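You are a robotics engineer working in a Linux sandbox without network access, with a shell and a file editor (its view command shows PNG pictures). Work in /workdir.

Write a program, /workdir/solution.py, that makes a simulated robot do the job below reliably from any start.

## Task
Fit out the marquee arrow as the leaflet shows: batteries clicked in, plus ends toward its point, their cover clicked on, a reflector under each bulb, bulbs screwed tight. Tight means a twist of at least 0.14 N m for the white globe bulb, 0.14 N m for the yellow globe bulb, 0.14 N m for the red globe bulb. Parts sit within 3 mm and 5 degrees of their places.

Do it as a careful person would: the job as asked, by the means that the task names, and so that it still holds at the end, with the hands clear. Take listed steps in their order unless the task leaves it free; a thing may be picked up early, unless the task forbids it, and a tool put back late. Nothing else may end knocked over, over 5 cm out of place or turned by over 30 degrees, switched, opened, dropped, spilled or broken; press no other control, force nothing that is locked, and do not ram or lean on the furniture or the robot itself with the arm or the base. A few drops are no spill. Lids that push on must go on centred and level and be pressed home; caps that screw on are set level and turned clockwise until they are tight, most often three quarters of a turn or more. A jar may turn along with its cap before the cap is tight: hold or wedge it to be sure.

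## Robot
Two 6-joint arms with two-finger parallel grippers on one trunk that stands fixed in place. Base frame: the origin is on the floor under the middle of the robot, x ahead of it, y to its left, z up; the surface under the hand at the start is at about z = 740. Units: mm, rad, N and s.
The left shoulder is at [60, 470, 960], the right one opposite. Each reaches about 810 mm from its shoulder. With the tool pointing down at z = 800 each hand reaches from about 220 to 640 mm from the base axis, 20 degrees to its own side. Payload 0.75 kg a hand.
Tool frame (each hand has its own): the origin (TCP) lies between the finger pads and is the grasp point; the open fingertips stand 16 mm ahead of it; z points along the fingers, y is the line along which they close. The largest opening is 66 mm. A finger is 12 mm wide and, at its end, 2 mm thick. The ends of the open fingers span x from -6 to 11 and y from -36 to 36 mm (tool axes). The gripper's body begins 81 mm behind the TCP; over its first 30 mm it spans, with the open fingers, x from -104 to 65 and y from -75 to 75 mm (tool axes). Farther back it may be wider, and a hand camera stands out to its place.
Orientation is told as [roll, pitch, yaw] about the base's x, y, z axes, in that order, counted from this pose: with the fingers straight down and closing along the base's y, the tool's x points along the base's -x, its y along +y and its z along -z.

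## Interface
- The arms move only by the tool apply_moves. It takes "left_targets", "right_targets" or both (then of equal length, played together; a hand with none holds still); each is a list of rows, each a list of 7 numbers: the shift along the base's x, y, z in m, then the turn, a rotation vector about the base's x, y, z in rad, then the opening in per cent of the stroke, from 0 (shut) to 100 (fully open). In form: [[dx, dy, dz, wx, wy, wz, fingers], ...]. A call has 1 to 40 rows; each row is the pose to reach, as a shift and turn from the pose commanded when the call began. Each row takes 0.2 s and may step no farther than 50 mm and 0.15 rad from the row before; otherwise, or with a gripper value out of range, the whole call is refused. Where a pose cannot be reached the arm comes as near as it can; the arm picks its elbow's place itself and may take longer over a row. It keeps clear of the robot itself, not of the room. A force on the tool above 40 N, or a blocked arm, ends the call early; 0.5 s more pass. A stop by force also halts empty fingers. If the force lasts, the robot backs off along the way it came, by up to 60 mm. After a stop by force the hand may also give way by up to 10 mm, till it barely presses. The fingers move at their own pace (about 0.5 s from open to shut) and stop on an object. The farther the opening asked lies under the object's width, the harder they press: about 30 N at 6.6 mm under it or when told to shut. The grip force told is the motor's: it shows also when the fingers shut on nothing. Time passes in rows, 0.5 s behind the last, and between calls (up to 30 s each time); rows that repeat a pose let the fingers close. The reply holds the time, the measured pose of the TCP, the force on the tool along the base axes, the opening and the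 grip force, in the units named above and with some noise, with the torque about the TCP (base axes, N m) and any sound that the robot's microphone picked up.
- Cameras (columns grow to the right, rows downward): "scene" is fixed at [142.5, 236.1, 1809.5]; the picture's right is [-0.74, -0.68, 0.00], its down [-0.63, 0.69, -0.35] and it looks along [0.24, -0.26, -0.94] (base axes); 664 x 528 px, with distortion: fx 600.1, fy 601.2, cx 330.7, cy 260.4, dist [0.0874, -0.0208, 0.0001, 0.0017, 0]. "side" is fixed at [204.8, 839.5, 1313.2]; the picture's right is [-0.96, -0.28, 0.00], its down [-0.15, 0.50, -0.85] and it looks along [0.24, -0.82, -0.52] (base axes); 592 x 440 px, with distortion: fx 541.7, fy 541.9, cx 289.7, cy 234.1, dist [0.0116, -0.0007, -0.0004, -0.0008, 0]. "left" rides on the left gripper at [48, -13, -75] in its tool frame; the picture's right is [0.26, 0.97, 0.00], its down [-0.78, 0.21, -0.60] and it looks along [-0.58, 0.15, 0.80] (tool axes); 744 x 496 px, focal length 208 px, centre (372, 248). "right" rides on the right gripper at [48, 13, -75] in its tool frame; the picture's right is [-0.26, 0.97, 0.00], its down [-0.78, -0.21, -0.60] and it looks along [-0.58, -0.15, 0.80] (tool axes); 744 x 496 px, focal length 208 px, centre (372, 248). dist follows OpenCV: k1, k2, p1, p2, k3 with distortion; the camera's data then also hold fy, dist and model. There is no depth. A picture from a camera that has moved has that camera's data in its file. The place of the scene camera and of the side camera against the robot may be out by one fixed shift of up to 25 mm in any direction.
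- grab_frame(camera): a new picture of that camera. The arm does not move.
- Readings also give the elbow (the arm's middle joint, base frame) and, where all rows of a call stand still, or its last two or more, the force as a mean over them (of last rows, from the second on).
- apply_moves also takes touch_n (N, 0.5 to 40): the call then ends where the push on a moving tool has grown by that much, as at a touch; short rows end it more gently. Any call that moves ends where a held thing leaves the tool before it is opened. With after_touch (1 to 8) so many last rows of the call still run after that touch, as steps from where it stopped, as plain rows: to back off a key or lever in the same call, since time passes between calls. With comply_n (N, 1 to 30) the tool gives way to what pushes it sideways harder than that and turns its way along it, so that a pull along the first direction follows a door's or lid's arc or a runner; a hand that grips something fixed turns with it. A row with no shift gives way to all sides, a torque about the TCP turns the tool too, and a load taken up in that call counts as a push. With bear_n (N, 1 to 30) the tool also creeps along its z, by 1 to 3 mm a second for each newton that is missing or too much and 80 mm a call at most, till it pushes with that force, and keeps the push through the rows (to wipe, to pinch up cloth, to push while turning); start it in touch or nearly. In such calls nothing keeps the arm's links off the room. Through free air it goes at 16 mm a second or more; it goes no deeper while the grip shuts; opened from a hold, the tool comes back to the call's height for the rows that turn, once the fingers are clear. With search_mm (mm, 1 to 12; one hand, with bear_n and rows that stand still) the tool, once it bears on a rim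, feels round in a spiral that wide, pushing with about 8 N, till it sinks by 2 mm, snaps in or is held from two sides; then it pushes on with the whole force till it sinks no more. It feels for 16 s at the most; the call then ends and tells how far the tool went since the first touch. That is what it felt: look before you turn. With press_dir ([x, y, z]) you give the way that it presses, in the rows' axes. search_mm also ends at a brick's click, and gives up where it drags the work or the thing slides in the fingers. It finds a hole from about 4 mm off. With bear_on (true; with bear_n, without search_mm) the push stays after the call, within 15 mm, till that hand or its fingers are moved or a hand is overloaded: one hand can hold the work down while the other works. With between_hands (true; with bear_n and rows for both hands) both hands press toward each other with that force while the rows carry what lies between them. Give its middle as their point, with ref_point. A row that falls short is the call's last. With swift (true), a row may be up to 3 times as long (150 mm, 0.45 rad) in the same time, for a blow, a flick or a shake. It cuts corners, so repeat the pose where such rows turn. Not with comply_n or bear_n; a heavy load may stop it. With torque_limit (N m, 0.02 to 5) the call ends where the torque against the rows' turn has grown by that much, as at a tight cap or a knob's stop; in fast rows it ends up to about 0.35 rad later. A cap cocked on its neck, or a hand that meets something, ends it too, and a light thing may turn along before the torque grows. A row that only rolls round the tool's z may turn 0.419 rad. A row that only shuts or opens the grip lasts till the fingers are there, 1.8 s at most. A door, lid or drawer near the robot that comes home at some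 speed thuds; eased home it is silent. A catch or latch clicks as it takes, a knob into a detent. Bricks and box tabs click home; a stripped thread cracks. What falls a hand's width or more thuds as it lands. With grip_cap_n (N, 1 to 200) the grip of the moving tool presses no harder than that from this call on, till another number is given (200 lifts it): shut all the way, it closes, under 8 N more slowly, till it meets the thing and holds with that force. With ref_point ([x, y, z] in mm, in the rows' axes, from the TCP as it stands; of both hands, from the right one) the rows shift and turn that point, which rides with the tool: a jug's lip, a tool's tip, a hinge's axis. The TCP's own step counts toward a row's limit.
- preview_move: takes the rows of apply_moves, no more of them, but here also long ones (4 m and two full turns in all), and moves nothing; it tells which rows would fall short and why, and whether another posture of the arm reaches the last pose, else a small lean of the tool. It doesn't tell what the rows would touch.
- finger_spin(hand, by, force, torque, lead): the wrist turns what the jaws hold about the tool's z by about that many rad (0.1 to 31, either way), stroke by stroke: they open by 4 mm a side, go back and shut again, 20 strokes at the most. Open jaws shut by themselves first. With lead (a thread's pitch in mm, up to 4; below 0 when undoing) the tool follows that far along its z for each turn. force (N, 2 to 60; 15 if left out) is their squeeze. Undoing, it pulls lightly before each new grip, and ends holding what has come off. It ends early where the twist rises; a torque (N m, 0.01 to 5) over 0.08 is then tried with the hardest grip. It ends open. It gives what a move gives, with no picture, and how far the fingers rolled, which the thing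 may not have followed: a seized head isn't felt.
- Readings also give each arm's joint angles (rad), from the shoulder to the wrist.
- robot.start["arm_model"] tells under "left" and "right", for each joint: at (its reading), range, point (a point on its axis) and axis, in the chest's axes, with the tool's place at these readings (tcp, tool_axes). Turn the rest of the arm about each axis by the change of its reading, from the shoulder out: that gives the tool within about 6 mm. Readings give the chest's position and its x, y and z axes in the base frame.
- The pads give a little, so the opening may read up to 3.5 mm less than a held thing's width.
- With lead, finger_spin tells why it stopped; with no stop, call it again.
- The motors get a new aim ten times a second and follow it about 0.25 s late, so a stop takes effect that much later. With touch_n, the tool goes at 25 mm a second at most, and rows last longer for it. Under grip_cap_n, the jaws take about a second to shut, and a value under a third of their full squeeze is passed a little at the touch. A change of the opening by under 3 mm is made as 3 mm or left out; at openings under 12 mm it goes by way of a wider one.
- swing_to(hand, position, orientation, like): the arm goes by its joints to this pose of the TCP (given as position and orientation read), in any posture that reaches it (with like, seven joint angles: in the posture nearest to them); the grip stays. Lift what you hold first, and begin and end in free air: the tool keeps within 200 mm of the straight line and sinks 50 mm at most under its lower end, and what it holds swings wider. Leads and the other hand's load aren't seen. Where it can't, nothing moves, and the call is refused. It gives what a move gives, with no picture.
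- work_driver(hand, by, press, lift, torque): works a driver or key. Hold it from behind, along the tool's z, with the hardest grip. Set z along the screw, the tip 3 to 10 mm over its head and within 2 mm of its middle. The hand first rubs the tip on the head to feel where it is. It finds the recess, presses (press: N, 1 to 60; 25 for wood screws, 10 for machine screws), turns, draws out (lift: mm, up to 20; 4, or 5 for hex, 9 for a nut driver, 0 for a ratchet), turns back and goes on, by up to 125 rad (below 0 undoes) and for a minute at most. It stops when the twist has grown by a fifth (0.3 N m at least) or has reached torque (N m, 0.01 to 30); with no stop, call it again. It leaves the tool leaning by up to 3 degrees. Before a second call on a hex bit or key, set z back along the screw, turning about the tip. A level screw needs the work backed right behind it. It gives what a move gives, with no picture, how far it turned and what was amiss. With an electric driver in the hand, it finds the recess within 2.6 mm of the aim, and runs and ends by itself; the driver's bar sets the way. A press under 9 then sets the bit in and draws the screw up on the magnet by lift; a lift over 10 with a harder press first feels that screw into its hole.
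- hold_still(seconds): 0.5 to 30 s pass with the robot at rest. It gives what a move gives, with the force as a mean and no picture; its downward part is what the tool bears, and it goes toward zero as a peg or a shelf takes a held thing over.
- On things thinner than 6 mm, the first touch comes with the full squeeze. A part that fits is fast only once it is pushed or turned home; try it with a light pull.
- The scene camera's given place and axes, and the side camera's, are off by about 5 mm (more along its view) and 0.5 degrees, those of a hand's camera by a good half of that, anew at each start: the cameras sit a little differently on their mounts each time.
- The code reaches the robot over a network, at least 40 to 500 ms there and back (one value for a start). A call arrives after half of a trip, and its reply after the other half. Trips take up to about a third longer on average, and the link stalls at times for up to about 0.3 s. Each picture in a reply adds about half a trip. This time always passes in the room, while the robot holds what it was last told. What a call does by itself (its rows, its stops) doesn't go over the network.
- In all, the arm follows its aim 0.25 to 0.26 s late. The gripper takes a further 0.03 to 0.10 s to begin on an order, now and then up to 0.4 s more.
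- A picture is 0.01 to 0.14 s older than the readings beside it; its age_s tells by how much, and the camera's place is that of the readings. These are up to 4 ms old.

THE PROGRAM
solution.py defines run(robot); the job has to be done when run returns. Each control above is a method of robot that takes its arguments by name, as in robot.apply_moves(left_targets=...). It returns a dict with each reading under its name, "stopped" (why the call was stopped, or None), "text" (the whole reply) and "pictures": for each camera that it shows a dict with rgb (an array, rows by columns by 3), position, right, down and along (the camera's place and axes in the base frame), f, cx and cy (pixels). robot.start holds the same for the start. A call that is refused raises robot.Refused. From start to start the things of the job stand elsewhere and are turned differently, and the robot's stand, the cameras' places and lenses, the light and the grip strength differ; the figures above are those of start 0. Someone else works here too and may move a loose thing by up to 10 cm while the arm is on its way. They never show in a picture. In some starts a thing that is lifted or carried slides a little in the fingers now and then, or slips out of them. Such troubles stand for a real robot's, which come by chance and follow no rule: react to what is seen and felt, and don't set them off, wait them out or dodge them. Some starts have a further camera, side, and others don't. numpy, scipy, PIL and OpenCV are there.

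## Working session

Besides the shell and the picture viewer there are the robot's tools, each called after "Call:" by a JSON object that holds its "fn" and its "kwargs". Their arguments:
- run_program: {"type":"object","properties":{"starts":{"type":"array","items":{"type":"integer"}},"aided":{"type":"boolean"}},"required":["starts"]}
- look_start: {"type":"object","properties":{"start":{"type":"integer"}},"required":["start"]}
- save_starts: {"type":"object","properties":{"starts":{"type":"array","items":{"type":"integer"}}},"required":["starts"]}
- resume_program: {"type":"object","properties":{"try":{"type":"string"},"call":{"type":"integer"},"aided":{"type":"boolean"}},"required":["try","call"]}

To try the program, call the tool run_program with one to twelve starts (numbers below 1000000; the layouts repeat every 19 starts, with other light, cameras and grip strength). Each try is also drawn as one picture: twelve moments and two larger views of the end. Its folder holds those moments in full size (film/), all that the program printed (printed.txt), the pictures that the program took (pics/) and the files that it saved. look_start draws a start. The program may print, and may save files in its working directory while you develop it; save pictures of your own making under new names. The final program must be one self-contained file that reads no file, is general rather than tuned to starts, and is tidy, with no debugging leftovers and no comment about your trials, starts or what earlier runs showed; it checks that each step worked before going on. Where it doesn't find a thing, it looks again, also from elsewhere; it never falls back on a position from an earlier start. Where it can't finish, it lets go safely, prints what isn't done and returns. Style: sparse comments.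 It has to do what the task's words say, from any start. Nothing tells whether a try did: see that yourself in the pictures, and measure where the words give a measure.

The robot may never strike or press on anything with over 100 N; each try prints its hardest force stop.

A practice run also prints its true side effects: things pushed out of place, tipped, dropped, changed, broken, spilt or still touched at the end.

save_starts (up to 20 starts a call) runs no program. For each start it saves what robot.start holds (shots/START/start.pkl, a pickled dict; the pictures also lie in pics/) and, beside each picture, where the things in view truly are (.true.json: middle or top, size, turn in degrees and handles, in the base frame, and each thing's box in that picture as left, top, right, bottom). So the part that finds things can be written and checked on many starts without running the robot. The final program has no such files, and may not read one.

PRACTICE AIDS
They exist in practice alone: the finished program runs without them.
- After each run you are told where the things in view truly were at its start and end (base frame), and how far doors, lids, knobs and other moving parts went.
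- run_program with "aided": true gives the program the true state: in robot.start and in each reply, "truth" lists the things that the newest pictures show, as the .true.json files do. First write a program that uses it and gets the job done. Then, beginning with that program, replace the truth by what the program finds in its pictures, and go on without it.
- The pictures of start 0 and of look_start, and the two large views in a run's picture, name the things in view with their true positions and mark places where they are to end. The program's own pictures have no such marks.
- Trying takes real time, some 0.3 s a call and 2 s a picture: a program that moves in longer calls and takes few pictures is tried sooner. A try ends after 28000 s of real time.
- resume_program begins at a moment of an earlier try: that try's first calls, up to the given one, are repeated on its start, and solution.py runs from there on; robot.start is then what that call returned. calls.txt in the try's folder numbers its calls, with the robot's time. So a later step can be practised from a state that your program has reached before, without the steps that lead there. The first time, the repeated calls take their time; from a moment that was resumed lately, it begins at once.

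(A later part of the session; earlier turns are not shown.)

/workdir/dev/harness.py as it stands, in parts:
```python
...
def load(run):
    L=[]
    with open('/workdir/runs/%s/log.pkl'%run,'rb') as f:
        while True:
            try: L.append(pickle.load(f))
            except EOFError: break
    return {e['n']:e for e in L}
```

View /workdir/runs/032_start60/pics/004_scene.png

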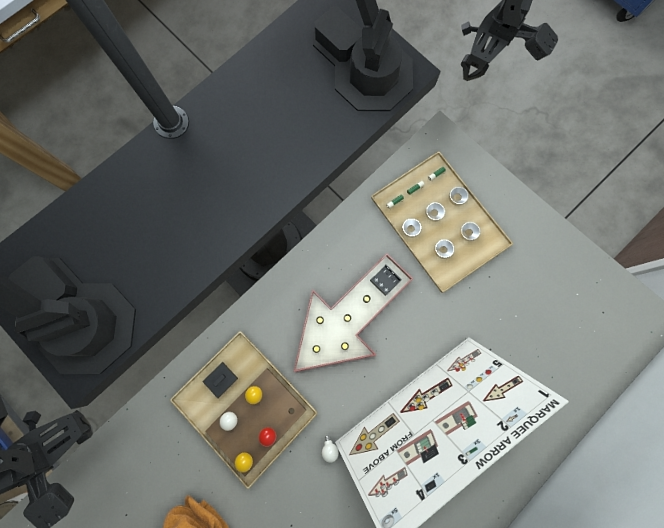

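```bash
cd /workdir && ls runs/032_start62/pics | grep scene.png | tr '\n' ' '; cat > tmp/m62.py <<'E'
import cv2, numpy as np, glob
a=cv2.imread('runs/032_start60/pics/004_scene.png')[230:400,270:440]
a=cv2.resize(a,(528,528),interpolation=cv2.INTER_CUBIC)
fs=sorted(glob.glob('runs/032_start62/pics/*_scene.png'))
b=cv2.imread(fs[-1]); c=cv2.imread(fs[1])
cv2.imwrite('tmp/v.png',np.hstack([a,cv2.resize(c,(664,528)),cv2.resize(b,(664,528))]))
E
./py tmp/m62.py; W=170 ./trc 032_start62 | grep -E "scene arrow|route|pull" | head -20; cat src/b_see.py
```

```text
000_scene.png 004_scene.png 043_scene.png 169_scene.png 185_scene.png 321_scene.png 335_scene.png 695_scene.png 704_scene.png 713_scene.png 722_scene.png 731_scene.png 740_scene.png 749_scene.png 758_scene.png [140] scene arrow (array([415.52, -21.08, -1.56]), 0.8620689655172413) had [415.1 -21.05 -1.56] TRUE [417, -21, 752] y-89 t0
[140] route [[415.52, -21.08, -1.56], [335.52, -51.08, -1.03]]
[140] pull left (array([-14.51, -45.55, 25.]), 2.0000888986069337e-06) 14 14
[154] scene arrow (array([330.64, -52.92, -1.04]), 0.7438423645320197) had [331.21 -54.04 -1.03] TRUE [332, -52, 752] y-59 t0
[280] scene arrow (array([331.52, -52.65, -1.04]), 0.6256544502617801) had [329.79 -52.68 -1.03] TRUE [332, -52, 752] y-59 t0
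[280] route [[331.52, -52.65, -1.04], [301.52, -12.65, -1.43]]
[280] pull left (array([-27.22, 45.55, 25.]), 2.0000888986069337e-06) 9 9
[293] scene arrow (array([301.12, -12.46, -1.42]), 0.5261780104712042) had [301.68 -12.89 -1.43] TRUE [304, -11, 752] y-82 t0
[637] scene arrow None had [291.53 -17.89 -1.49] TRUE [294, -18, 752] y-102 t0
[646] scene arrow None had [291.53 -17.89 -1.49] TRUE [294, -18, 752] y-102 t0
[655] scene arrow None had [291.53 -17.89 -1.49] TRUE [294, -18, 752] y-102 t0
[664] scene arrow None had [291.53 -17.89 -1.49] TRUE [294, -18, 752] y-102 t0
[673] scene arrow None had [291.53 -17.89 -1.49] TRUE [294, -18, 752] y-102 t0
[682] scene arrow None had [291.53 -17.89 -1.49] TRUE [294, -18, 752] y-102 t0
[691] scene arrow None had [291.53 -17.89 -1.49] TRUE [294, -18, 752] y-102 t0
[700] scene arrow None had [291.53 -17.89 -1.49] TRUE [294, -18, 752] y-102 t0


# ----------------------------------------------------------------- cameras

FINGER_EDGES = np.array([[[-2.8, 0.33, 12.55], [-23.94, 6.14, -45.87]],
                         [[8.1, 2.52, 15.19], [14.56, 16.15, -16.82]],
                         [[7.0, 0.12, 15.86], [0.52, 0.0, 15.6]],
                         [[-19.12, 7.75, -60.96], [-19.16, 7.74, -69.96]],
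                         [[18.63, 27.05, -60.08], [18.54, 27.14, -66.04]]])
FINGER_HULLS = [[[8, 0, 16], [8, 2.4, 16], [-1.6, 0, 16], [-1.6, 2.4, 16], [18.8, 5.5, -38],
                 [18.8, 25, -38], [-26.5, 6.5, -53], [-26.5, 27, -53], [-24, 7, -59], [18, 7, -59]],
                [[x, y, z] for y in (6, 28) for x, z in
                 ((19, -37), (24.5, -43), (26.5, -49), (26, -54.5), (23, -58.5), (18.6, -60), (0, -50))],
                [[x, y, z] for x in (-19.2, 18.7) for y in (7.6, 27.2) for z in (-57, -72)]]

FEATURES = {'red': (1, -2, 1), 'green': (-1, 2, -1), 'wood': (1, 0, -1), 'silver': (-1.1, 0.1, 1.2), 'sheen': (-0.8, 0.3, 1.1),
            'bright': (0.3, 0.4, 0.3), 'dark': (-0.3, -0.4, -0.3)}


def strength(rgb, feature):
    """A colour, or a step in colour, as a number; the feature 'any' counts every difference."""
    if feature == 'any':
        colour = rgb - rgb.mean(-1, keepdims=True)
        return np.sqrt((rgb ** 2).mean(-1) + 4 * (colour ** 2).sum(-1))
    if feature == 'metal':
        return np.maximum(strength(rgb, 'silver'), 0.3 * strength(rgb, 'dark'))
    return rgb @ np.float32(FEATURES[feature])


def sample(image, uv):
    uv = np.asarray(uv, np.float32)
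    count, width = uv.size // 2, int(uv.size ** 0.5) + 1
    square = np.resize(uv, (count // width + 1, width, 2))
    values = cv2.remap(image, square, None, cv2.INTER_LINEAR, borderMode=cv2.BORDER_REPLICATE)
    return values.reshape((-1,) + image.shape[2:])[:count].reshape(uv.shape[:-1] + image.shape[2:])


class View:
    """One picture with its camera."""

    def __init__(self, picture):
        self.rgb = picture['rgb'].astype(np.float32)
        self.focal = vec(picture['f'], picture.get('fy', picture['f']))
        self.centre = vec(picture['cx'] - 0.5, picture['cy'])
        self.dist = picture.get('dist')
        u, _, v = np.linalg.svd(np.c_[picture['right'], picture['down'], picture['along']])
        self.pose = Pose(picture['position'], u @ v)
        self.arm = None

    def project(self, points, pose=None):
        pose = pose or self.pose
        local = (np.asarray(points, float) - pose.p) @ pose.R
        xy = local[..., :2] / np.maximum(local[..., 2:], 1.0)
        if self.dist is not None:
            k1, k2, p1, p2, k3 = self.dist
            x, y = xy[..., 0], xy[..., 1]
            r = np.minimum(x * x + y * y, 2)
            g = 1 + r * (k1 + r * (k2 + r * k3))
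            xy = np.stack([x * g + 2 * p1 * x * y + p2 * (r + 2 * x * x),
                           y * g + 2 * p2 * x * y + p1 * (r + 2 * y * y)], -1)
        return np.clip(xy * self.focal + self.centre, -9999, 9999)

    @cached_property
    def hidden(self):
        """Pixels at the picture's border or behind the fingers."""
        mask = np.ones(self.rgb.shape[:2], np.uint8)
        mask[3:-3, 3:-3] = 0
        if self.arm:
            mask[465:] = 1
            for side in (1, -1):
                for hull in FINGER_HULLS:
                    points = (np.array(hull) + [0, self.width / 2, 0]) * [1, side, 1]
                    uv = self.project(points, self.arm.mount).round().astype(np.int32)
                    cv2.fillConvexPoly(mask, cv2.convexHull(uv), 1)
        return cv2.dilate(mask, np.ones((5, 5), np.uint8))

    def within(self, frame):
        """The same picture, with its camera given in another frame."""
        view = copy.copy(self)
        view.pose = frame.inv * self.pose
        return view

    def past(self, part):
        """The same picture, with what a part in the hand covers hidden."""
        view = copy.copy(self)
        view.hidden = self.hidden.copy()
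        uv = self.project(part.surface, self.arm.mount)
        cv2.fillConvexPoly(view.hidden, cv2.convexHull(uv.round().astype(np.int32)), 1)
        return view

    def sees(self, points):
        return sample(self.hidden, self.project(points)) == 0

    @cached_property
    def gradients(self):
        smooth = cv2.GaussianBlur(self.rgb, (0, 0), 1.1)
        return [cv2.Sobel(smooth, -1, *order, ksize=1) for order in ((1, 0), (0, 1))]

    def edginess(self, points, tangents, outward, feature):
        """How much each point lies on such an edge, from -1 to 1; 0 where it is hidden."""
        uv = self.project(points)
        normals = unit(self.project(points + 0.1 * tangents) - uv)[..., ::-1] * [1, -1]
        normals *= np.sign(((self.project(points + 0.1 * outward) - uv) * normals).sum(-1, keepdims=True))
        across, down = (sample(gradient, uv) for gradient in self.gradients)
        fall = strength(-across * normals[..., :1] - down * normals[..., 1:], feature)
        slant = strength(across * normals[..., 1:] - down * normals[..., :1], feature)
        return np.tanh((fall - np.abs(slant)) / 16) * (sample(self.hidden, uv) == 0)


# ------------------------------------------------------------ edge fitting

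def segment(a, b, outward, count, feature):
    """Edge points: (places, tangents, outward directions, the feature that is higher inside)."""
    a, b = np.asarray(a, float), np.asarray(b, float)
    places = a + np.linspace(0, 1, count)[:, None] * (b - a)
    return places, np.tile(unit(b - a), (count, 1)), np.tile(outward, (count, 1)).astype(float), feature


def arc(centre, radius, angles, feature, outward=1.0, upward=0.0):
    radial = np.c_[np.cos(angles), np.sin(angles), np.zeros(len(angles))]
    return centre + radius * radial, np.cross(UP, radial), outward * radial + upward * UP, feature


def search_edges(view, feature, uv, normals, reach):
    """The strongest falling step of a feature along each normal: offset and strength."""
    steps = np.arange(-reach - 1, reach + 1.01, 0.5)
    along = normals[:, ::-1] * [1, -1]
    line = uv[:, None] + steps[:, None] * normals[:, None]
    profile = sum(sample(view.rgb, line + k * along[:, None]) for k in (-1, 0, 1)) / 3
    slope = strength(cv2.GaussianBlur(profile[:, :-2] - profile[:, 2:], (5, 1), 1.0), feature)
    steps, a, b, c = steps[2:-2], slope[:, :-2], slope[:, 1:-1], slope[:, 2:]
    crests, offsets = b * ((b >= a) & (b >= c)), steps + 0.25 * (a - c) / np.minimum(a - 2 * b + c, -1e-6)
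    chosen = np.arange(len(uv)), np.argmax(crests * (1 - 0.5 * (steps / reach) ** 2), 1)
    return np.clip(offsets[chosen], -reach, reach), crests[chosen]


class Fit:
    """A model's pose from its edges in some pictures, held near a prior pose by spread."""

    def __init__(self, views, model, prior, spread, reaches=(8, 5, 3, 2), start=None, masked=True):
        self.pose, self.score, self.count, self.info = start or prior, 0.0, 0, np.zeros((6, 6))
        spread = np.asarray(spread, float)
        self.stiffness = np.linalg.inv(spread) if spread.ndim == 2 else np.diag(1 / spread ** 2)
        for reach in reaches:
            edges = [self.measure(view, model, reach, masked) for view in views]
            self.total = sum(total for _, total in edges)
            found = [(view, points) for view, (points, _) in zip(views, edges) if len(points)]
            if sum(len(points) for _, points in found) < 6:
                self.score, self.count = 0.0, 0
                return
            for scale in (reach / 2, reach / 4, max(reach / 6, 0.35)):
                misfit = self.step(found, prior, scale)
            self.count = int((np.abs(misfit) < 0.8).sum())
            self.score = self.count / self.total

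    def measure(self, view, model, reach, masked):
        """Rows of model place, picture place and picture normal; and how many were looked for."""
        found, total = [np.zeros((0, 7))], 0
        for places, tangents, outward, feature in model(self.pose.inv(view.pose.p)):
            world = self.pose(places)
            uv = view.project(world)
            along = unit(view.project(self.pose(places + 0.1 * tangents)) - uv)
            normals = along[:, ::-1] * [1, -1]
            normals *= np.sign(((view.project(self.pose(places + 0.1 * outward)) - uv) * normals).sum(1))[:, None]
            seen = view.sees(world) if masked else ((uv > 4) & (uv < vec(*view.rgb.shape[1::-1]) - 5)).all(1)
            if not seen.any():
                continue
            total += int(seen.sum())
            places, uv, normals = places[seen], uv[seen], normals[seen]
            offset, steepness = search_edges(view, feature, uv, normals, reach)
            targets = uv + offset[:, None] * normals
            good = steepness > 4
            if masked:
                good &= sample(view.hidden, targets) == 0
            found.append(np.c_[places, targets, normals][good])
        return np.vstack(found), total

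    def step(self, found, prior, scale):
        misfit, J = [], []
        for view, points in found:
            world, targets, normals = self.pose(points[:, :3]), points[:, 3:5], points[:, 5:]
            uv = view.project(world)
            slopes = np.stack([((view.project(world + 0.01 * e) - uv) * normals).sum(1) for e in np.eye(3)], 1) / 0.01
            misfit.append(((uv - targets) * normals).sum(1))
            J.append(np.c_[slopes, np.cross(world - self.pose.p, slopes)])
        misfit, J = np.concatenate(misfit), np.vstack(J)
        weights = 1 / (1 + (misfit / scale) ** 2) ** 2 / max(0.6, scale) ** 2
        self.info = J.T @ (weights[:, None] * J)
        pull = J.T @ (weights * misfit) + self.stiffness @ self.pose.minus(prior)
        change = -np.linalg.solve(self.info + self.stiffness, pull)
        self.pose = self.pose.nudged(change)
        return misfit + J @ change

    @property
    def doubt(self):
        return np.sqrt(np.diag(np.linalg.inv(self.info + self.stiffness)))


def finger_model(width):
    outward = [[-1, 0, 0], [1, 1, 0], [0, 0, 1], [-1, 0, 0], [1, 1, 0]]
    edges = []
    for side in (vec(1, 1, 1), vec(1, -1, 1)):
        for ends, out, count in zip(FINGER_EDGES + [0, width / 2, 0], outward, (14, 12, 4, 6, 4)):
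            edges.append(segment(*(ends * side), side * out, count, 'dark'))
    return lambda eye: edges


# --------------------------------------------------------------- the arrow

OUTLINE = np.array([[-190, -46.9], [15.2, -46.9], [15.2, -114.75], [190, 0],
                    [15.2, 114.75], [15.2, 46.9], [-190, 46.9]])
ARROW_FOOT, WALL, WALL_TOP, FLOOR = TABLE + 2, 2.7, 19.9, 3.3
SOCKETS = np.array([[-67.9, 0, 0], [2.15, 0, 0], [56.2, 44.95, 0], [56.2, -44.95, 0], [112.2, 0, 0]])
BULBS = ('white', 'white', 'yellow', 'yellow', 'red')
SOCKET_RADIUS, SOCKET_TOP = 9.35, 21.8
HOLDER = vec(-138, 0, 0)
SLOT_PITCH = 18.2


def walls():
    for a, b in zip(OUTLINE, np.roll(OUTLINE, -1, 0)):
        along = unit(np.r_[b - a, 0])
        yield np.r_[a, 0], np.r_[b, 0], along, np.cross(along, UP)


def tube_edges(eye, foot, radius, height, feature, count=9):
    """Outline of an upright cylinder."""
    facing = heading(eye - foot)
    half = math.acos(min(1, radius / norm((eye - foot)[:2])))
    return [arc(foot, radius, facing + half * np.linspace(-0.85, 0.85, count), feature),
            arc(foot + height * UP, radius, facing + math.pi + (math.pi - half) * np.linspace(-0.9, 0.9, count), feature)]


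def in_sight(points, eye, balls):
    """Which points the eye sees past some balls, each given as x, y, z and radius."""
    centres = balls[:, :3] - eye
    depth = unit(points - eye) @ centres.T
    crossed = (centres ** 2).sum(1) - depth ** 2 < (balls[:, 3] + 0.5) ** 2
    return ~(crossed & (depth > 0) & (depth < np.linalg.norm(points - eye, axis=-1)[..., None])).any(-1)


def visible(edge, eye, balls):
    seen = in_sight(edge[0], eye, balls)
    return *(column[seen] for column in edge[:3]), edge[3]


def arrow_model(fitted=()):
    """Outline of the red walls and of the sockets, as far as no fitted part hides them."""
    balls = np.vstack([np.zeros((0, 4))] + [Part(kind, Bench.seat(kind, k)).balls for kind, k in fitted])

    def edges(eye):
        parts = []
        for a, b, along, out in walls():
            ahead = (eye - a) @ out
            a, b, count = a + 6 * along, b - 6 * along, int(norm(b - a) / 6)
            outer = UP * (0 if ahead > 0 else WALL_TOP)
            inner = UP * (FLOOR if ahead < -WALL else WALL_TOP) - WALL * out
            parts += [segment(a + outer, b + outer, out, count, 'red'), segment(a + inner, b + inner, -out, count, 'red')]
        parts = [visible(merged(parts)[0], eye, balls)]
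        for k, socket in enumerate(SOCKETS):
            hidden = (('reflector', k) in fitted) + ((BULBS[k], k) in fitted)
            parts += tube_edges(eye, socket + FLOOR * UP, SOCKET_RADIUS, SOCKET_TOP - FLOOR, 'dark', 6)[hidden:]
        return merged(parts)
    return edges


def merged(parts):
    features = sorted({part[3] for part in parts})
    return [(*(np.vstack([part[k] for part in parts if part[3] == feature]) for k in range(3)), feature)
            for feature in features]
```

View /workdir/tmp/v.png

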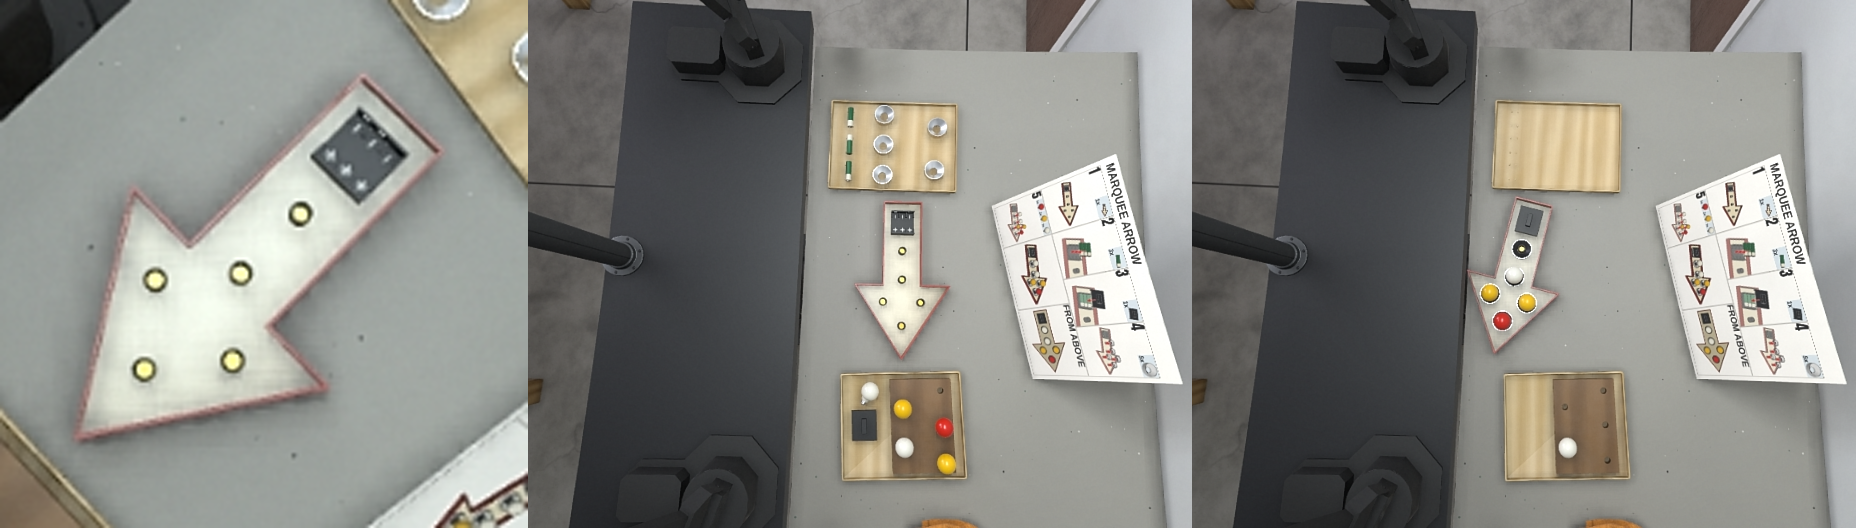

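```bash
cd /workdir && cat src/d_parts.py src/c_cal.py
```

```text
# --------------------------------------------------------------- the parts
# Frames: battery, z to its plus end from its middle; bulb, z away from its base from the
# globe's middle; reflector and cover, z up from the foot, the cover's x along its handle.

GLOBE, BULB_LENGTH = 20.0, 38.0
GLOBE_BALL = np.array([[0, 0, 0, GLOBE]])
ROUND = np.linspace(0, 2 * math.pi, 36, endpoint=False)


def flanks(eye, radius, low, high, count, feature):
    """The two straight outlines of a cylinder along z, and the angles that face the eye."""
    facing, half = heading(eye), math.acos(min(1, radius / max(norm(eye[:2]), 1e-6)))
    radials = [rot_z(facing + side * half)[:, 0] for side in (1, -1)]
    lines = [segment(radius * r + low * UP, radius * r + high * UP, r, count, feature) for r in radials]
    return lines, facing + half * np.linspace(-0.75, 0.75, 7)


def battery_model(eye):
    green, facing = flanks(eye, 6.8, -22, 6, 10, 'green')
    white, _ = flanks(eye, 6.9, 11, 21, 4, 'any')
    ends = [arc(z * UP, 6.9, facing, feature, 0, up)
            for z, feature, up in ((8.2, 'green', 1), (-25, 'green', -1), (23.5, 'any', 1))]
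    return merged(green + white + ends)


def reflector_model(eye):
    hole = arc(3 * UP, 10, ROUND[::2], 'sheen', -1)
    at_rim = hole[0] + (eye - hole[0]) * 13 / max(eye[2] - 3, 1)
    seen = np.linalg.norm(at_rim[:, :2], axis=1) < 21.5
    return [arc(16 * UP, 24.1, ROUND, 'metal'), (*(column[seen] for column in hole[:3]), hole[3])]


def seated_reflector_model(eye):
    """Round its socket, a reflector mirrors it and looks dark within its rim."""
    return [arc(16 * UP, 24.1, ROUND, 'sheen'), arc(16 * UP, 22.4, ROUND, 'dark')]


def cover_model(eye):
    parts = []
    for s in (1, -1):
        z = 0 if s * eye[0] > 32.5 else 8.4
        parts += [segment([32.5 * s, -25, z], [32.5 * s, 25, z], [s, 0, 0], 14, 'dark'),
                  segment([-28, 28.3 * s, 8.4], [28, 28.3 * s, 8.4], [0, s, 0], 14, 'any')]
        if s * eye[0] > 23:
            parts.append(segment([15 * s, -4, 19.6], [15 * s, 4, 19.6], [s, 0, 0], 4, 'bright'))
        if s * eye[1] > 13:
            parts.append(segment([-13, 5.1 * s, 19.6], [13, 5.1 * s, 19.6], [0, s, 0], 8, 'bright'))
    return merged(parts)


def globe_model(eye):
    d = norm(eye)
    radius = GLOBE * math.sqrt(max(0.01, 1 - (GLOBE / d) ** 2))
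    places, tangents, outward, feature = arc(UP * GLOBE ** 2 / d, radius, ROUND, 'any')
    R = turn_onto(UP, eye).T
    return [(places @ R, tangents @ R, outward @ R, feature)]


def bulb_model(eye):
    (places, tangents, outward, _), = globe_model(eye)
    bare = -outward[:, 2] < 0.8 * norm(unit(eye)[:2]) + 1.5 * max(0, unit(eye)[2] - 0.75)
    neck, facing = flanks(eye, 8.9, -19.5, -24, 4, 'any')
    base, _ = flanks(eye, 5.8, -26.5, -34, 5, 'any')
    stem = merged(neck + base + [arc(-24.7 * UP, 8.9, facing, 'any', 0, -1)])[0]
    return merged([(places[bare], tangents[bare], outward[bare], 'any'), visible(stem, eye, GLOBE_BALL)])


def disc(radius, step=1.25):
    steps = np.arange(-int(radius / step), int(radius / step) + 1) * step
    return np.array([[x, y, 0] for x in steps for y in steps if math.hypot(x, y) <= radius])


def locate(views, model, guesses, shifts, spread):
    """The best fit of a model at one of some poses, moved by one of some shifts."""
    candidates = []
    for pose in guesses:
        scores = 0
        for view in views:
            for places, tangents, outward, feature in model(pose.inv(view.pose.p)):
                scores += view.edginess(pose(places) + shifts[:, None], tangents @ pose.R.T, outward @ pose.R.T, feature).sum(1)
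        candidates += [(scores[k], pose.shifted(shifts[k])) for k in np.argsort(-scores)[:2]]
    candidates.sort(key=lambda c: -c[0])
    fits = [Fit(views, model, pose, spread, (5, 3, 2, 2)) for _, pose in candidates[:4]]
    return max(fits, key=lambda fit: fit.count)


def clearer(fit, other):
    """The first fit, unless the other is clearly better."""
    return other if other.count > 1.15 * fit.count + 2 else fit


def all_directions(count):
    k = np.arange(count) + 0.5
    z = 1 - 2 * k / count
    return np.c_[np.sqrt(1 - z * z)[:, None] * np.c_[np.cos(2.39996 * k), np.sin(2.39996 * k)], z]


AXES = all_directions(4000)


def axis_scores(views, centre, axes=AXES):
    """How well each direction from a bulb's base to its globe explains the pictures; 0 if the base is hidden."""
    axes = axes[:, None]
    outline = np.array([(depth, side * radius) for side in (1, -1) for depth, radius in
                        ((20, 8.9), (22, 8.9), (24, 8.9), (27, 5.8), (29.5, 5.8), (32, 5.8), (34, 5.8))])
    neck = np.array([(depth, side) for depth in (19, 21.5, 24) for side in (-6, -2, 2, 6)])
    base = np.array([(depth, side) for depth in (28, 31, 34, 37) for side in (-3, 0, 3)])
    scores = np.zeros(len(axes))
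    for view in views:
        eye = view.pose.p - centre
        ring = centre + 0.7 * globe_model(eye)[0][0]
        if not view.sees(ring).any():
            continue
        own = np.median(sample(view.rgb, view.project(ring[view.sees(ring)])), 0) + 8
        sideways = unit(np.cross(axes, eye))

        def at(spots):
            points = sideways * spots[:, 1:] - axes * spots[:, :1]
            beside = np.linalg.norm(np.cross(unit(points - eye), eye), axis=-1) > GLOBE + 0.7
            seen = view.sees(centre + points) & in_sight(points, eye, GLOBE_BALL)
            return centre + points, seen & beside, seen & ~beside

        def alike(points):
            colours = sample(view.rgb, view.project(points)) + 8
            hue = np.linalg.norm(unit(colours) - unit(own), axis=-1)
            shade = np.minimum(np.log(colours.sum(-1) / own.sum()), 0)
            return np.exp(-(hue / 0.12) ** 2 - (shade / 0.4) ** 2)

        points, beside, before = at(outline)
        scores += ((view.edginess(points, axes, sideways, 'any') - 0.3) * (beside | before)).sum(1)
        points, beside, _ = at(neck)
        scores += ((alike(points) - 0.5) * beside).sum(1)
        points, beside, before = at(base)
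        ribs = np.abs(view.edginess(points, sideways, axes, 'bright'))
        scores += ((0.5 - alike(points)) * before + (ribs - 0.25) * (beside | before)).sum(1)
    return scores


# ------------------------------------------------------------- calibration

class Calibration:
    """Estimates an arm's joint zeros and its camera's mount from views of the arrow and the fingers."""

    SPREAD = np.r_[0.02, 0.015, 0.015, 0.04, 0.03, 0.06, 3, 3, 3, 0.004, 0.004, 1, 1, 1, 3, 3, 3, 0.004, 0.004, 0.004]
    SCATTER = vec(0.3, 0.3, 0.3, 0.0012, 0.0012, 0.0012)

    def __init__(self, arms, arrow):
        self.arms, self.guess = arms, vec(*arrow.p[:2], arrow.yaw)
        self.spread = np.r_[np.tile(self.SPREAD, len(arms)), 20, 20, 0.03]
        self.x = np.zeros(len(self.spread))
        self.cov = np.eye(len(self.x))
        self.sightings, self.fingers = [], []
        for arm in arms:
            arm.chain, arm.mount = arm.nominal, arm.nominal_mount

    def unpack(self, x, arm):
        k = len(self.SPREAD) * self.arms.index(arm)
        errors = (x * self.spread)[k:k + len(self.SPREAD)]
        return Chain(arm.nominal.model, arm.nominal.chest, errors[:14]), arm.nominal_mount.nudged(errors[14:])

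    def arrow(self, x):
        return flat(*(self.guess + (x * self.spread)[-3:]), ARROW_FOOT)

    def misfits(self, x):
        parts = {arm: self.unpack(x, arm) for arm in self.arms}
        rows = []
        for arm, q, seen, weight in self.sightings:
            chain, mount = parts[arm]
            rows.append(weight @ seen.minus((chain.pose(q) * mount).inv * self.arrow(x)))
        for arm, seen, weight in self.fingers:
            rows.append(weight @ seen.minus(parts[arm][1].inv))
        return np.concatenate([row / (1 + row @ row / 60) ** 0.25 for row in rows] + [x])

    def weight(self, fit, camera, scatter):
        """The fitted pose in the camera's frame, and the weight of an error in it."""
        turn = np.kron(np.eye(2), camera.R.T)
        cov = turn @ np.linalg.inv(fit.info + 1e-6 * np.eye(6)) @ turn.T
        seen = camera.inv * fit.pose
        lever = np.eye(6)
        lever[:3, 3:] = np.cross(np.eye(3), seen.p).T
        cov += lever @ np.diag(scatter ** 2) @ lever.T
        return seen, np.linalg.inv(np.linalg.cholesky(cov))

    def solve(self):
        result = least_squares(self.misfits, self.x, method='lm', xtol=1e-4, ftol=1e-4)
        self.x, self.cov = result.x, np.linalg.inv(result.jac.T @ result.jac)
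        for arm in self.arms:
            arm.chain, arm.mount = self.unpack(self.x, arm)

    def add_fingers(self, view):
        arm = view.arm
        fit = Fit([view.within(view.pose * arm.mount.inv)], finger_model(view.width), Pose([0, 0, 0]), [3, 3, 3, 0.005, 0.005, 0.005],
                  (22, 14, 8, 4, 2), masked=False)
        if fit.score > 0.63:
            self.fingers.append((arm, *self.weight(fit, arm.mount, self.SCATTER / 2)))
            self.solve()
        return fit.score > 0.63

    def add_arrow(self, view):
        def expected(x):
            chain, mount = self.unpack(x, view.arm)
            return view.pose * (chain.pose(view.q) * mount).inv * self.arrow(x)

        view.pose = view.arm.chain.pose(view.q) * view.arm.mount
        prior = expected(self.x)
        J = np.array([expected(self.x + 0.01 * e).minus(prior) for e in np.eye(len(self.x))]).T / 0.01
        cov = 2 * J @ self.cov @ J.T + np.diag((4 * self.SCATTER) ** 2)
        draws = np.random.default_rng(0).multivariate_normal(np.zeros(6), cov, 3000)
        middle = np.vstack([segment(a, b, out, 12, '')[0] - out * WALL / 2 + UP * 12 for a, b, _, out in walls()])
        turned = np.einsum('nij,kj->nki', Rotation.from_rotvec(draws[:, 3:]).as_matrix() @ prior.R, middle)
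        redness = cv2.GaussianBlur(np.clip(strength(view.rgb, 'red'), 0, 50) * (view.hidden == 0), (0, 0), 2.0)
        scores = sample(redness, view.project(turned + prior.p + draws[:, None, :3])).sum(1)
        fits = [Fit([view], arrow_model(), prior, cov, (12, 8, 5, 3, 2), prior.nudged(draws[k]))
                for k in np.argsort(-scores)[:5]]
        fit = max(fits, key=lambda f: f.count)
        good = fit.score > 0.63 and fit.count > 80
        if good:
            self.sightings.append((view.arm, view.q, *self.weight(fit, view.pose, self.SCATTER)))
            self.solve()
        return good
```

Call:
{"fn": "save_starts", "kwargs": {"starts": [1000,1001,1002,1003,1004,1005,1006,1007,1008,1009,1010,1011,1012,1013,1014,1015,1016,1017,1018,1019]}}

```text
shots/1000: start.pkl, pics/000_scene.true.json, pics/000_right.true.json, pics/000_left.true.json, pics/000_side.true.json
shots/1001: start.pkl, pics/000_scene.true.json, pics/000_right.true.json, pics/000_left.true.json, pics/000_side.true.json
shots/1002: start.pkl, pics/000_scene.true.json, pics/000_right.true.json, pics/000_left.true.json, pics/000_side.true.json
shots/1003: start.pkl, pics/000_scene.true.json, pics/000_right.true.json, pics/000_left.true.json, pics/000_side.true.json
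shots/1004: start.pkl, pics/000_scene.true.json, pics/000_right.true.json, pics/000_left.true.json, pics/000_side.true.json
shots/1005: start.pkl, pics/000_scene.true.json, pics/000_right.true.json, pics/000_left.true.json, pics/000_side.true.json
shots/1006: start.pkl, pics/000_scene.true.json, pics/000_right.true.json, pics/000_left.true.json, pics/000_side.true.json
shots/1007: start.pkl, pics/000_scene.true.json, pics/000_right.true.json, pics/000_left.true.json, pics/000_side.true.json
shots/1008: start.pkl, pics/000_scene.true.json, pics/000_right.true.json, pics/000_left.true.json, pics/000_side.true.json
shots/1009: start.pkl, pics/000_scene.true.json, pics/000_right.true.json, pics/000_left.true.json, pics/000_side.true.json
shots/1010: start.pkl, pics/000_scene.true.json, pics/000_right.true.json, pics/000_left.true.json, pics/000_side.true.json
shots/1011: start.pkl, pics/000_scene.true.json, pics/000_right.true.json, pics/000_left.true.json, pics/000_side.true.json
shots/1012: start.pkl, pics/000_scene.true.json, pics/000_right.true.json, pics/000_left.true.json, pics/000_side.true.json
shots/1013: start.pkl, pics/000_scene.true.json, pics/000_right.true.json, pics/000_left.true.json, pics/000_side.true.json
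shots/1014: start.pkl, pics/000_scene.true.json, pics/000_right.true.json, pics/000_left.true.json, pics/000_side.true.json
shots/1015: start.pkl, pics/000_scene.true.json, pics/000_right.true.json, pics/000_left.true.json, pics/000_side.true.json
shots/1016: start.pkl, pics/000_scene.true.json, pics/000_right.true.json, pics/000_left.true.json, pics/000_side.true.json
shots/1017: start.pkl, pics/000_scene.true.json, pics/000_right.true.json, pics/000_left.true.json, pics/000_side.true.json
shots/1018: start.pkl, pics/000_scene.true.json, pics/000_right.true.json, pics/000_left.true.json, pics/000_side.true.json
shots/1019: start.pkl, pics/000_scene.true.json, pics/000_right.true.json, pics/000_left.true.json, pics/000_side.true.json
```

```bash
cd /workdir; ls shots/1000 shots/1000/pics; cat tmp/t_sight.py
```

```text
shots/1000:
pics
start.pkl

shots/1000/pics:
000_left.json
000_left.png
000_left.true.json
000_right.json
000_right.png
000_right.true.json
000_scene.json
000_scene.png
000_scene.true.json
000_side.json
000_side.png
000_side.true.json
from t_ver import *
import pickle,os
def allcases():
    for i in range(19):
        B,v,_=tbench(i);J=Job(FR(i));J.bench=B
        yield 's%d'%i,J,v,truth(i)
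    for s in (5,8,11,12,16,18,25,29,33):
        run='029_start%d'%s;L=load(run);ns=pics(L,'scene')
        for n in ns[1:20:5]+([617] if s==25 else [405] if s==8 else []):
            J=job_at(run,n);v=View(unpack(L[n]['r'])['pictures']['scene']);v.pose=J.scene_pose
            T=L[n]['r']['truth'];T=T['things'] if isinstance(T,dict) else T
            a=[t for t in T if 'red marquee' in t['name']][0];J.bench.arrow=flat(*a['centre'][:2],np.radians(a['yaw']),ARROW_FOOT)
            yield '%d:%d'%(s,n),J,v,T
res={k:([],[]) for k in NM}
for tag,J,v,T in allcases():
    S=J.survey(v);J.refuted=[]
    outline=J.bench.arrow(lifted(OUTLINE,0))
    for name in ('white','reflector','red','yellow'):
        found=list(J.sighted(S,name))
        mine=[t for t in T if NM[name] in t['name']]
        d=lambda t,p:norm((np.array(t['centre'])-p.pose.p)[:2])
        for t in mine:
            if depth_inside(outline,np.array(t['centre']))<0:
                res[name][0].append((round(max([p.score for p in found if d(t,p)<22]+[0]),2),tag))
        res[name][1].append((round(max([p.score for p in found if all(d(t,p)>30 for t in T if "marquee" not in t["name"] and "tray" not in t["name"] and "rack" not in t["name"] and (NM[name] in t["name"] or "silver" in t["name"]))]+[0]),2),tag))
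for k,(a,b) in res.items():
    if a: print(k,len(a),'true',sorted(a)[:9],'\n   false',sorted(b)[::-1][:9])
```

Call:
{"fn": "save_starts", "kwargs": {"starts": [1020,1021,1022,1023,1024,1025,1026,1027,1028,1029,1030,1031,1032,1033,1034,1035,1036,1037,1038,1039]}}

```text
shots/1020: start.pkl, pics/000_scene.true.json, pics/000_right.true.json, pics/000_left.true.json, pics/000_side.true.json
shots/1021: start.pkl, pics/000_scene.true.json, pics/000_right.true.json, pics/000_left.true.json, pics/000_side.true.json
shots/1022: start.pkl, pics/000_scene.true.json, pics/000_right.true.json, pics/000_left.true.json, pics/000_side.true.json
shots/1023: start.pkl, pics/000_scene.true.json, pics/000_right.true.json, pics/000_left.true.json, pics/000_side.true.json
shots/1024: start.pkl, pics/000_scene.true.json, pics/000_right.true.json, pics/000_left.true.json, pics/000_side.true.json
shots/1025: start.pkl, pics/000_scene.true.json, pics/000_right.true.json, pics/000_left.true.json, pics/000_side.true.json
shots/1026: start.pkl, pics/000_scene.true.json, pics/000_right.true.json, pics/000_left.true.json, pics/000_side.true.json
shots/1027: start.pkl, pics/000_scene.true.json, pics/000_right.true.json, pics/000_left.true.json, pics/000_side.true.json
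shots/1028: start.pkl, pics/000_scene.true.json, pics/000_right.true.json, pics/000_left.true.json, pics/000_side.true.json
shots/1029: start.pkl, pics/000_scene.true.json, pics/000_right.true.json, pics/000_left.true.json, pics/000_side.true.json
shots/1030: start.pkl, pics/000_scene.true.json, pics/000_right.true.json, pics/000_left.true.json, pics/000_side.true.json
shots/1031: start.pkl, pics/000_scene.true.json, pics/000_right.true.json, pics/000_left.true.json, pics/000_side.true.json
shots/1032: start.pkl, pics/000_scene.true.json, pics/000_right.true.json, pics/000_left.true.json, pics/000_side.true.json
shots/1033: start.pkl, pics/000_scene.true.json, pics/000_right.true.json, pics/000_left.true.json, pics/000_side.true.json
shots/1034: start.pkl, pics/000_scene.true.json, pics/000_right.true.json, pics/000_left.true.json, pics/000_side.true.json
shots/1035: start.pkl, pics/000_scene.true.json, pics/000_right.true.json, pics/000_left.true.json, pics/000_side.true.json
shots/1036: start.pkl, pics/000_scene.true.json, pics/000_right.true.json, pics/000_left.true.json, pics/000_side.true.json
shots/1037: start.pkl, pics/000_scene.true.json, pics/000_right.true.json, pics/000_left.true.json, pics/000_side.true.json
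shots/1038: start.pkl, pics/000_scene.true.json, pics/000_right.true.json, pics/000_left.true.json, pics/000_side.true.json
shots/1039: start.pkl, pics/000_scene.true.json, pics/000_right.true.json, pics/000_left.true.json, pics/000_side.true.json
```

Call:
{"fn": "save_starts", "kwargs": {"starts": [1040,1041,1042,1043,1044,1045,1046,1047,1048,1049,1050,1051,1052,1053,1054,1055,1056,1057,1058,1059]}}

```text
shots/1040: start.pkl, pics/000_scene.true.json, pics/000_right.true.json, pics/000_left.true.json, pics/000_side.true.json
shots/1041: start.pkl, pics/000_scene.true.json, pics/000_right.true.json, pics/000_left.true.json, pics/000_side.true.json
shots/1042: start.pkl, pics/000_scene.true.json, pics/000_right.true.json, pics/000_left.true.json, pics/000_side.true.json
shots/1043: start.pkl, pics/000_scene.true.json, pics/000_right.true.json, pics/000_left.true.json, pics/000_side.true.json
shots/1044: start.pkl, pics/000_scene.true.json, pics/000_right.true.json, pics/000_left.true.json, pics/000_side.true.json
shots/1045: start.pkl, pics/000_scene.true.json, pics/000_right.true.json, pics/000_left.true.json, pics/000_side.true.json
shots/1046: start.pkl, pics/000_scene.true.json, pics/000_right.true.json, pics/000_left.true.json, pics/000_side.true.json
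shots/1047: start.pkl, pics/000_scene.true.json, pics/000_right.true.json, pics/000_left.true.json, pics/000_side.true.json
shots/1048: start.pkl, pics/000_scene.true.json, pics/000_right.true.json, pics/000_left.true.json, pics/000_side.true.json
shots/1049: start.pkl, pics/000_scene.true.json, pics/000_right.true.json, pics/000_left.true.json, pics/000_side.true.json
shots/1050: start.pkl, pics/000_scene.true.json, pics/000_right.true.json, pics/000_left.true.json, pics/000_side.true.json
shots/1051: start.pkl, pics/000_scene.true.json, pics/000_right.true.json, pics/000_left.true.json, pics/000_side.true.json
shots/1052: start.pkl, pics/000_scene.true.json, pics/000_right.true.json, pics/000_left.true.json, pics/000_side.true.json
shots/1053: start.pkl, pics/000_scene.true.json, pics/000_right.true.json, pics/000_left.true.json, pics/000_side.true.json
shots/1054: start.pkl, pics/000_scene.true.json, pics/000_right.true.json, pics/000_left.true.json, pics/000_side.true.json
shots/1055: start.pkl, pics/000_scene.true.json, pics/000_right.true.json, pics/000_left.true.json, pics/000_side.true.json
shots/1056: start.pkl, pics/000_scene.true.json, pics/000_right.true.json, pics/000_left.true.json, pics/000_side.true.json
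shots/1057: start.pkl, pics/000_scene.true.json, pics/000_right.true.json, pics/000_left.true.json, pics/000_side.true.json
shots/1058: start.pkl, pics/000_scene.true.json, pics/000_right.true.json, pics/000_left.true.json, pics/000_side.true.json
shots/1059: start.pkl, pics/000_scene.true.json, pics/000_right.true.json, pics/000_left.true.json, pics/000_side.true.json
```

Call:
{"fn": "save_starts", "kwargs": {"starts": [1060,1061,1062,1063,1064,1065,1066,1067,1068,1069,1070,1071,1072,1073,1074,1075,1076,1077,1078,1079]}}

```text
shots/1060: start.pkl, pics/000_scene.true.json, pics/000_right.true.json, pics/000_left.true.json, pics/000_side.true.json
shots/1061: start.pkl, pics/000_scene.true.json, pics/000_right.true.json, pics/000_left.true.json, pics/000_side.true.json
shots/1062: start.pkl, pics/000_scene.true.json, pics/000_right.true.json, pics/000_left.true.json, pics/000_side.true.json
shots/1063: start.pkl, pics/000_scene.true.json, pics/000_right.true.json, pics/000_left.true.json, pics/000_side.true.json
shots/1064: start.pkl, pics/000_scene.true.json, pics/000_right.true.json, pics/000_left.true.json, pics/000_side.true.json
shots/1065: start.pkl, pics/000_scene.true.json, pics/000_right.true.json, pics/000_left.true.json, pics/000_side.true.json
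shots/1066: start.pkl, pics/000_scene.true.json, pics/000_right.true.json, pics/000_left.true.json, pics/000_side.true.json
shots/1067: start.pkl, pics/000_scene.true.json, pics/000_right.true.json, pics/000_left.true.json, pics/000_side.true.json
shots/1068: start.pkl, pics/000_scene.true.json, pics/000_right.true.json, pics/000_left.true.json, pics/000_side.true.json
shots/1069: start.pkl, pics/000_scene.true.json, pics/000_right.true.json, pics/000_left.true.json, pics/000_side.true.json
shots/1070: start.pkl, pics/000_scene.true.json, pics/000_right.true.json, pics/000_left.true.json, pics/000_side.true.json
shots/1071: start.pkl, pics/000_scene.true.json, pics/000_right.true.json, pics/000_left.true.json, pics/000_side.true.json
shots/1072: start.pkl, pics/000_scene.true.json, pics/000_right.true.json, pics/000_left.true.json, pics/000_side.true.json
shots/1073: start.pkl, pics/000_scene.true.json, pics/000_right.true.json, pics/000_left.true.json, pics/000_side.true.json
shots/1074: start.pkl, pics/000_scene.true.json, pics/000_right.true.json, pics/000_left.true.json, pics/000_side.true.json
shots/1075: start.pkl, pics/000_scene.true.json, pics/000_right.true.json, pics/000_left.true.json, pics/000_side.true.json
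shots/1076: start.pkl, pics/000_scene.true.json, pics/000_right.true.json, pics/000_left.true.json, pics/000_side.true.json
shots/1077: start.pkl, pics/000_scene.true.json, pics/000_right.true.json, pics/000_left.true.json, pics/000_side.true.json
shots/1078: start.pkl, pics/000_scene.true.json, pics/000_right.true.json, pics/000_left.true.json, pics/000_side.true.json
shots/1079: start.pkl, pics/000_scene.true.json, pics/000_right.true.json, pics/000_left.true.json, pics/000_side.true.json
```

Call:
{"fn": "save_starts", "kwargs": {"starts": [1080,1081,1082,1083,1084,1085,1086,1087,1088,1089,1090,1091,1092,1093,1094,1095,1096,1097,1098,1099]}}

```text
shots/1080: start.pkl, pics/000_scene.true.json, pics/000_right.true.json, pics/000_left.true.json, pics/000_side.true.json
shots/1081: start.pkl, pics/000_scene.true.json, pics/000_right.true.json, pics/000_left.true.json, pics/000_side.true.json
shots/1082: start.pkl, pics/000_scene.true.json, pics/000_right.true.json, pics/000_left.true.json, pics/000_side.true.json
shots/1083: start.pkl, pics/000_scene.true.json, pics/000_right.true.json, pics/000_left.true.json, pics/000_side.true.json
shots/1084: start.pkl, pics/000_scene.true.json, pics/000_right.true.json, pics/000_left.true.json, pics/000_side.true.json
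shots/1085: start.pkl, pics/000_scene.true.json, pics/000_right.true.json, pics/000_left.true.json, pics/000_side.true.json
shots/1086: start.pkl, pics/000_scene.true.json, pics/000_right.true.json, pics/000_left.true.json, pics/000_side.true.json
shots/1087: start.pkl, pics/000_scene.true.json, pics/000_right.true.json, pics/000_left.true.json, pics/000_side.true.json
shots/1088: start.pkl, pics/000_scene.true.json, pics/000_right.true.json, pics/000_left.true.json, pics/000_side.true.json
shots/1089: start.pkl, pics/000_scene.true.json, pics/000_right.true.json, pics/000_left.true.json, pics/000_side.true.json
shots/1090: start.pkl, pics/000_scene.true.json, pics/000_right.true.json, pics/000_left.true.json, pics/000_side.true.json
shots/1091: start.pkl, pics/000_scene.true.json, pics/000_right.true.json, pics/000_left.true.json, pics/000_side.true.json
shots/1092: start.pkl, pics/000_scene.true.json, pics/000_right.true.json, pics/000_left.true.json, pics/000_side.true.json
shots/1093: start.pkl, pics/000_scene.true.json, pics/000_right.true.json, pics/000_left.true.json, pics/000_side.true.json
shots/1094: start.pkl, pics/000_scene.true.json, pics/000_right.true.json, pics/000_left.true.json, pics/000_side.true.json
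shots/1095: start.pkl, pics/000_scene.true.json, pics/000_right.true.json, pics/000_left.true.json, pics/000_side.true.json
shots/1096: start.pkl, pics/000_scene.true.json, pics/000_right.true.json, pics/000_left.true.json, pics/000_side.true.json
shots/1097: start.pkl, pics/000_scene.true.json, pics/000_right.true.json, pics/000_left.true.json, pics/000_side.true.json
shots/1098: start.pkl, pics/000_scene.true.json, pics/000_right.true.json, pics/000_left.true.json, pics/000_side.true.json
shots/1099: start.pkl, pics/000_scene.true.json, pics/000_right.true.json, pics/000_left.true.json, pics/000_side.true.json
```

```bash
cd /workdir && cat tmp/t_ver.py; grep -n "def tbench" -A22 tmp/*.py | head -50; cat > tmp/cams.py <<'E'
import pickle,glob,numpy as np
for s in list(range(1000,1100)):
    st=pickle.load(open(f'shots/{s}/start.pkl','rb'))
    p=st['pictures']['scene']
    if s%19 in (3,5,10): print(s,s%19,np.round(p['position']),np.round(p['along'],2),round(p['f']),p['rgb'].shape,'side' in st['pictures'],p['rgb'].mean((0,1)).round())
E
./py tmp/cams.py
```

```text
from t_list import *
import glob
def job_at(run,n):
    k=min([int(f.split('/')[-1][:-4]) for f in glob.glob(f'runs/{run}/ck/*.pkl')],key=lambda k:abs(k-n) if k>=n else 1e3+n-k)
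    return ck(run,k)
def cases():
    for i in range(19):
        B,v,_=tbench(i);J=Job(FR(i));J.bench=B
        yield 's%d'%i,J,v,truth(i)
    for s in (19,21,25,26,28,29,33,34):
        run='025_start%d'%s;L=load(run);ns=pics(L,'scene')
        for n in ns[1:14:4]:
            J=job_at(run,n);v=View(unpack(L[n]['r'])['pictures']['scene']);v.pose=J.scene_pose
            T=L[n]['r']['truth'];T=T['things'] if isinstance(T,dict) else T
            a=[t for t in T if 'red marquee' in t['name']][0];J.bench.arrow=flat(*a['centre'][:2],np.radians(a['yaw']),ARROW_FOOT)
            yield '%d:%d'%(s,n),J,v,T
if __name__=='__main__':
    out=[]
    for tag,J,v,T in cases():
        S=J.survey(v,J.bench.arrow);J.refuted=[]
        for name in NM:
            for p in J.sighted(S,name):
                d=lambda t:norm((np.array(t['centre'])-p.pose.p)[:2])
                t=min([t for t in T if any(n in t['name'] for n in NM.values())],key=d)
                what=[k for k in NM if NM[k] in t['name']][0] if d(t)<22 else 'none'
                inarrow=depth_inside(J.bench.arrow(lifted(OUTLINE,0)),p.pose.p)>0
                out.append((tag,name,what,inarrow,p,v))
    import pickle
    keep={}
    rows=[]
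    for tag,name,what,ia,p,v in out:
        keep[tag]=(cv2.imencode('.png',v.rgb.astype(np.uint8))[1],v.focal,v.centre,v.dist,v.pose);rows.append((tag,name,what,ia,p))
    pickle.dump((keep,rows),open('tmp/ver.pkl','wb'));print(len(rows))
1010 3 [ 568.  314. 1828.] [-0.26 -0.24 -0.93] 524 (528, 664, 3) True [110. 109. 104.]
1012 5 [ 311. -350. 1770.] [ 0.06  0.3  -0.95] 549 (528, 664, 3) True [109. 107. 102.]
1017 10 [  65.  196. 2164.] [ 0.3  -0.11 -0.95] 700 (528, 664, 3) True [112. 108. 101.]
1029 3 [ 438.   95. 1888.] [-0.05 -0.14 -0.99] 394 (528, 664, 3) True [112. 123. 124.]
1031 5 [ -75.  -62. 2104.] [ 0.34  0.05 -0.94] 700 (528, 664, 3) True [101. 100.  95.]
1036 10 [ 579.   80. 1892.] [-0.09 -0.   -1.  ] 585 (528, 664, 3) True [101.  98.  89.]
1048 3 [ 744.  138. 2190.] [-0.23 -0.05 -0.97] 700 (528, 664, 3) True [111. 108. 102.]
1050 5 [ 455.   28. 1832.] [-0.06 -0.   -1.  ] 487 (528, 664, 3) True [112. 115. 114.]
1055 10 [ 289.  220. 1858.] [ 0.09 -0.12 -0.99] 413 (528, 664, 3) True [106. 103. 100.]
1067 3 [ 665.  -98. 2211.] [-0.22  0.08 -0.97] 668 (528, 664, 3) True [111. 107. 102.]
1069 5 [ 681. -222. 2130.] [-0.28  0.12 -0.95] 634 (528, 664, 3) True [124. 125. 122.]
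1074 10 [ 119.    9. 2190.] [ 0.29  0.04 -0.96] 700 (528, 664, 3) True [94. 91. 86.]
1086 3 [ 711. -138. 1829.] [-0.33  0.14 -0.94] 484 (528, 664, 3) True [114. 115. 124.]
1088 5 [ 554.  -56. 2172.] [-0.16  0.04 -0.99] 644 (528, 664, 3) True [118. 111. 104.]
1093 10 [ 235.  107. 1858.] [ 0.27 -0.04 -0.96] 615 (528, 664, 3) True [106.  99.  92.]
```

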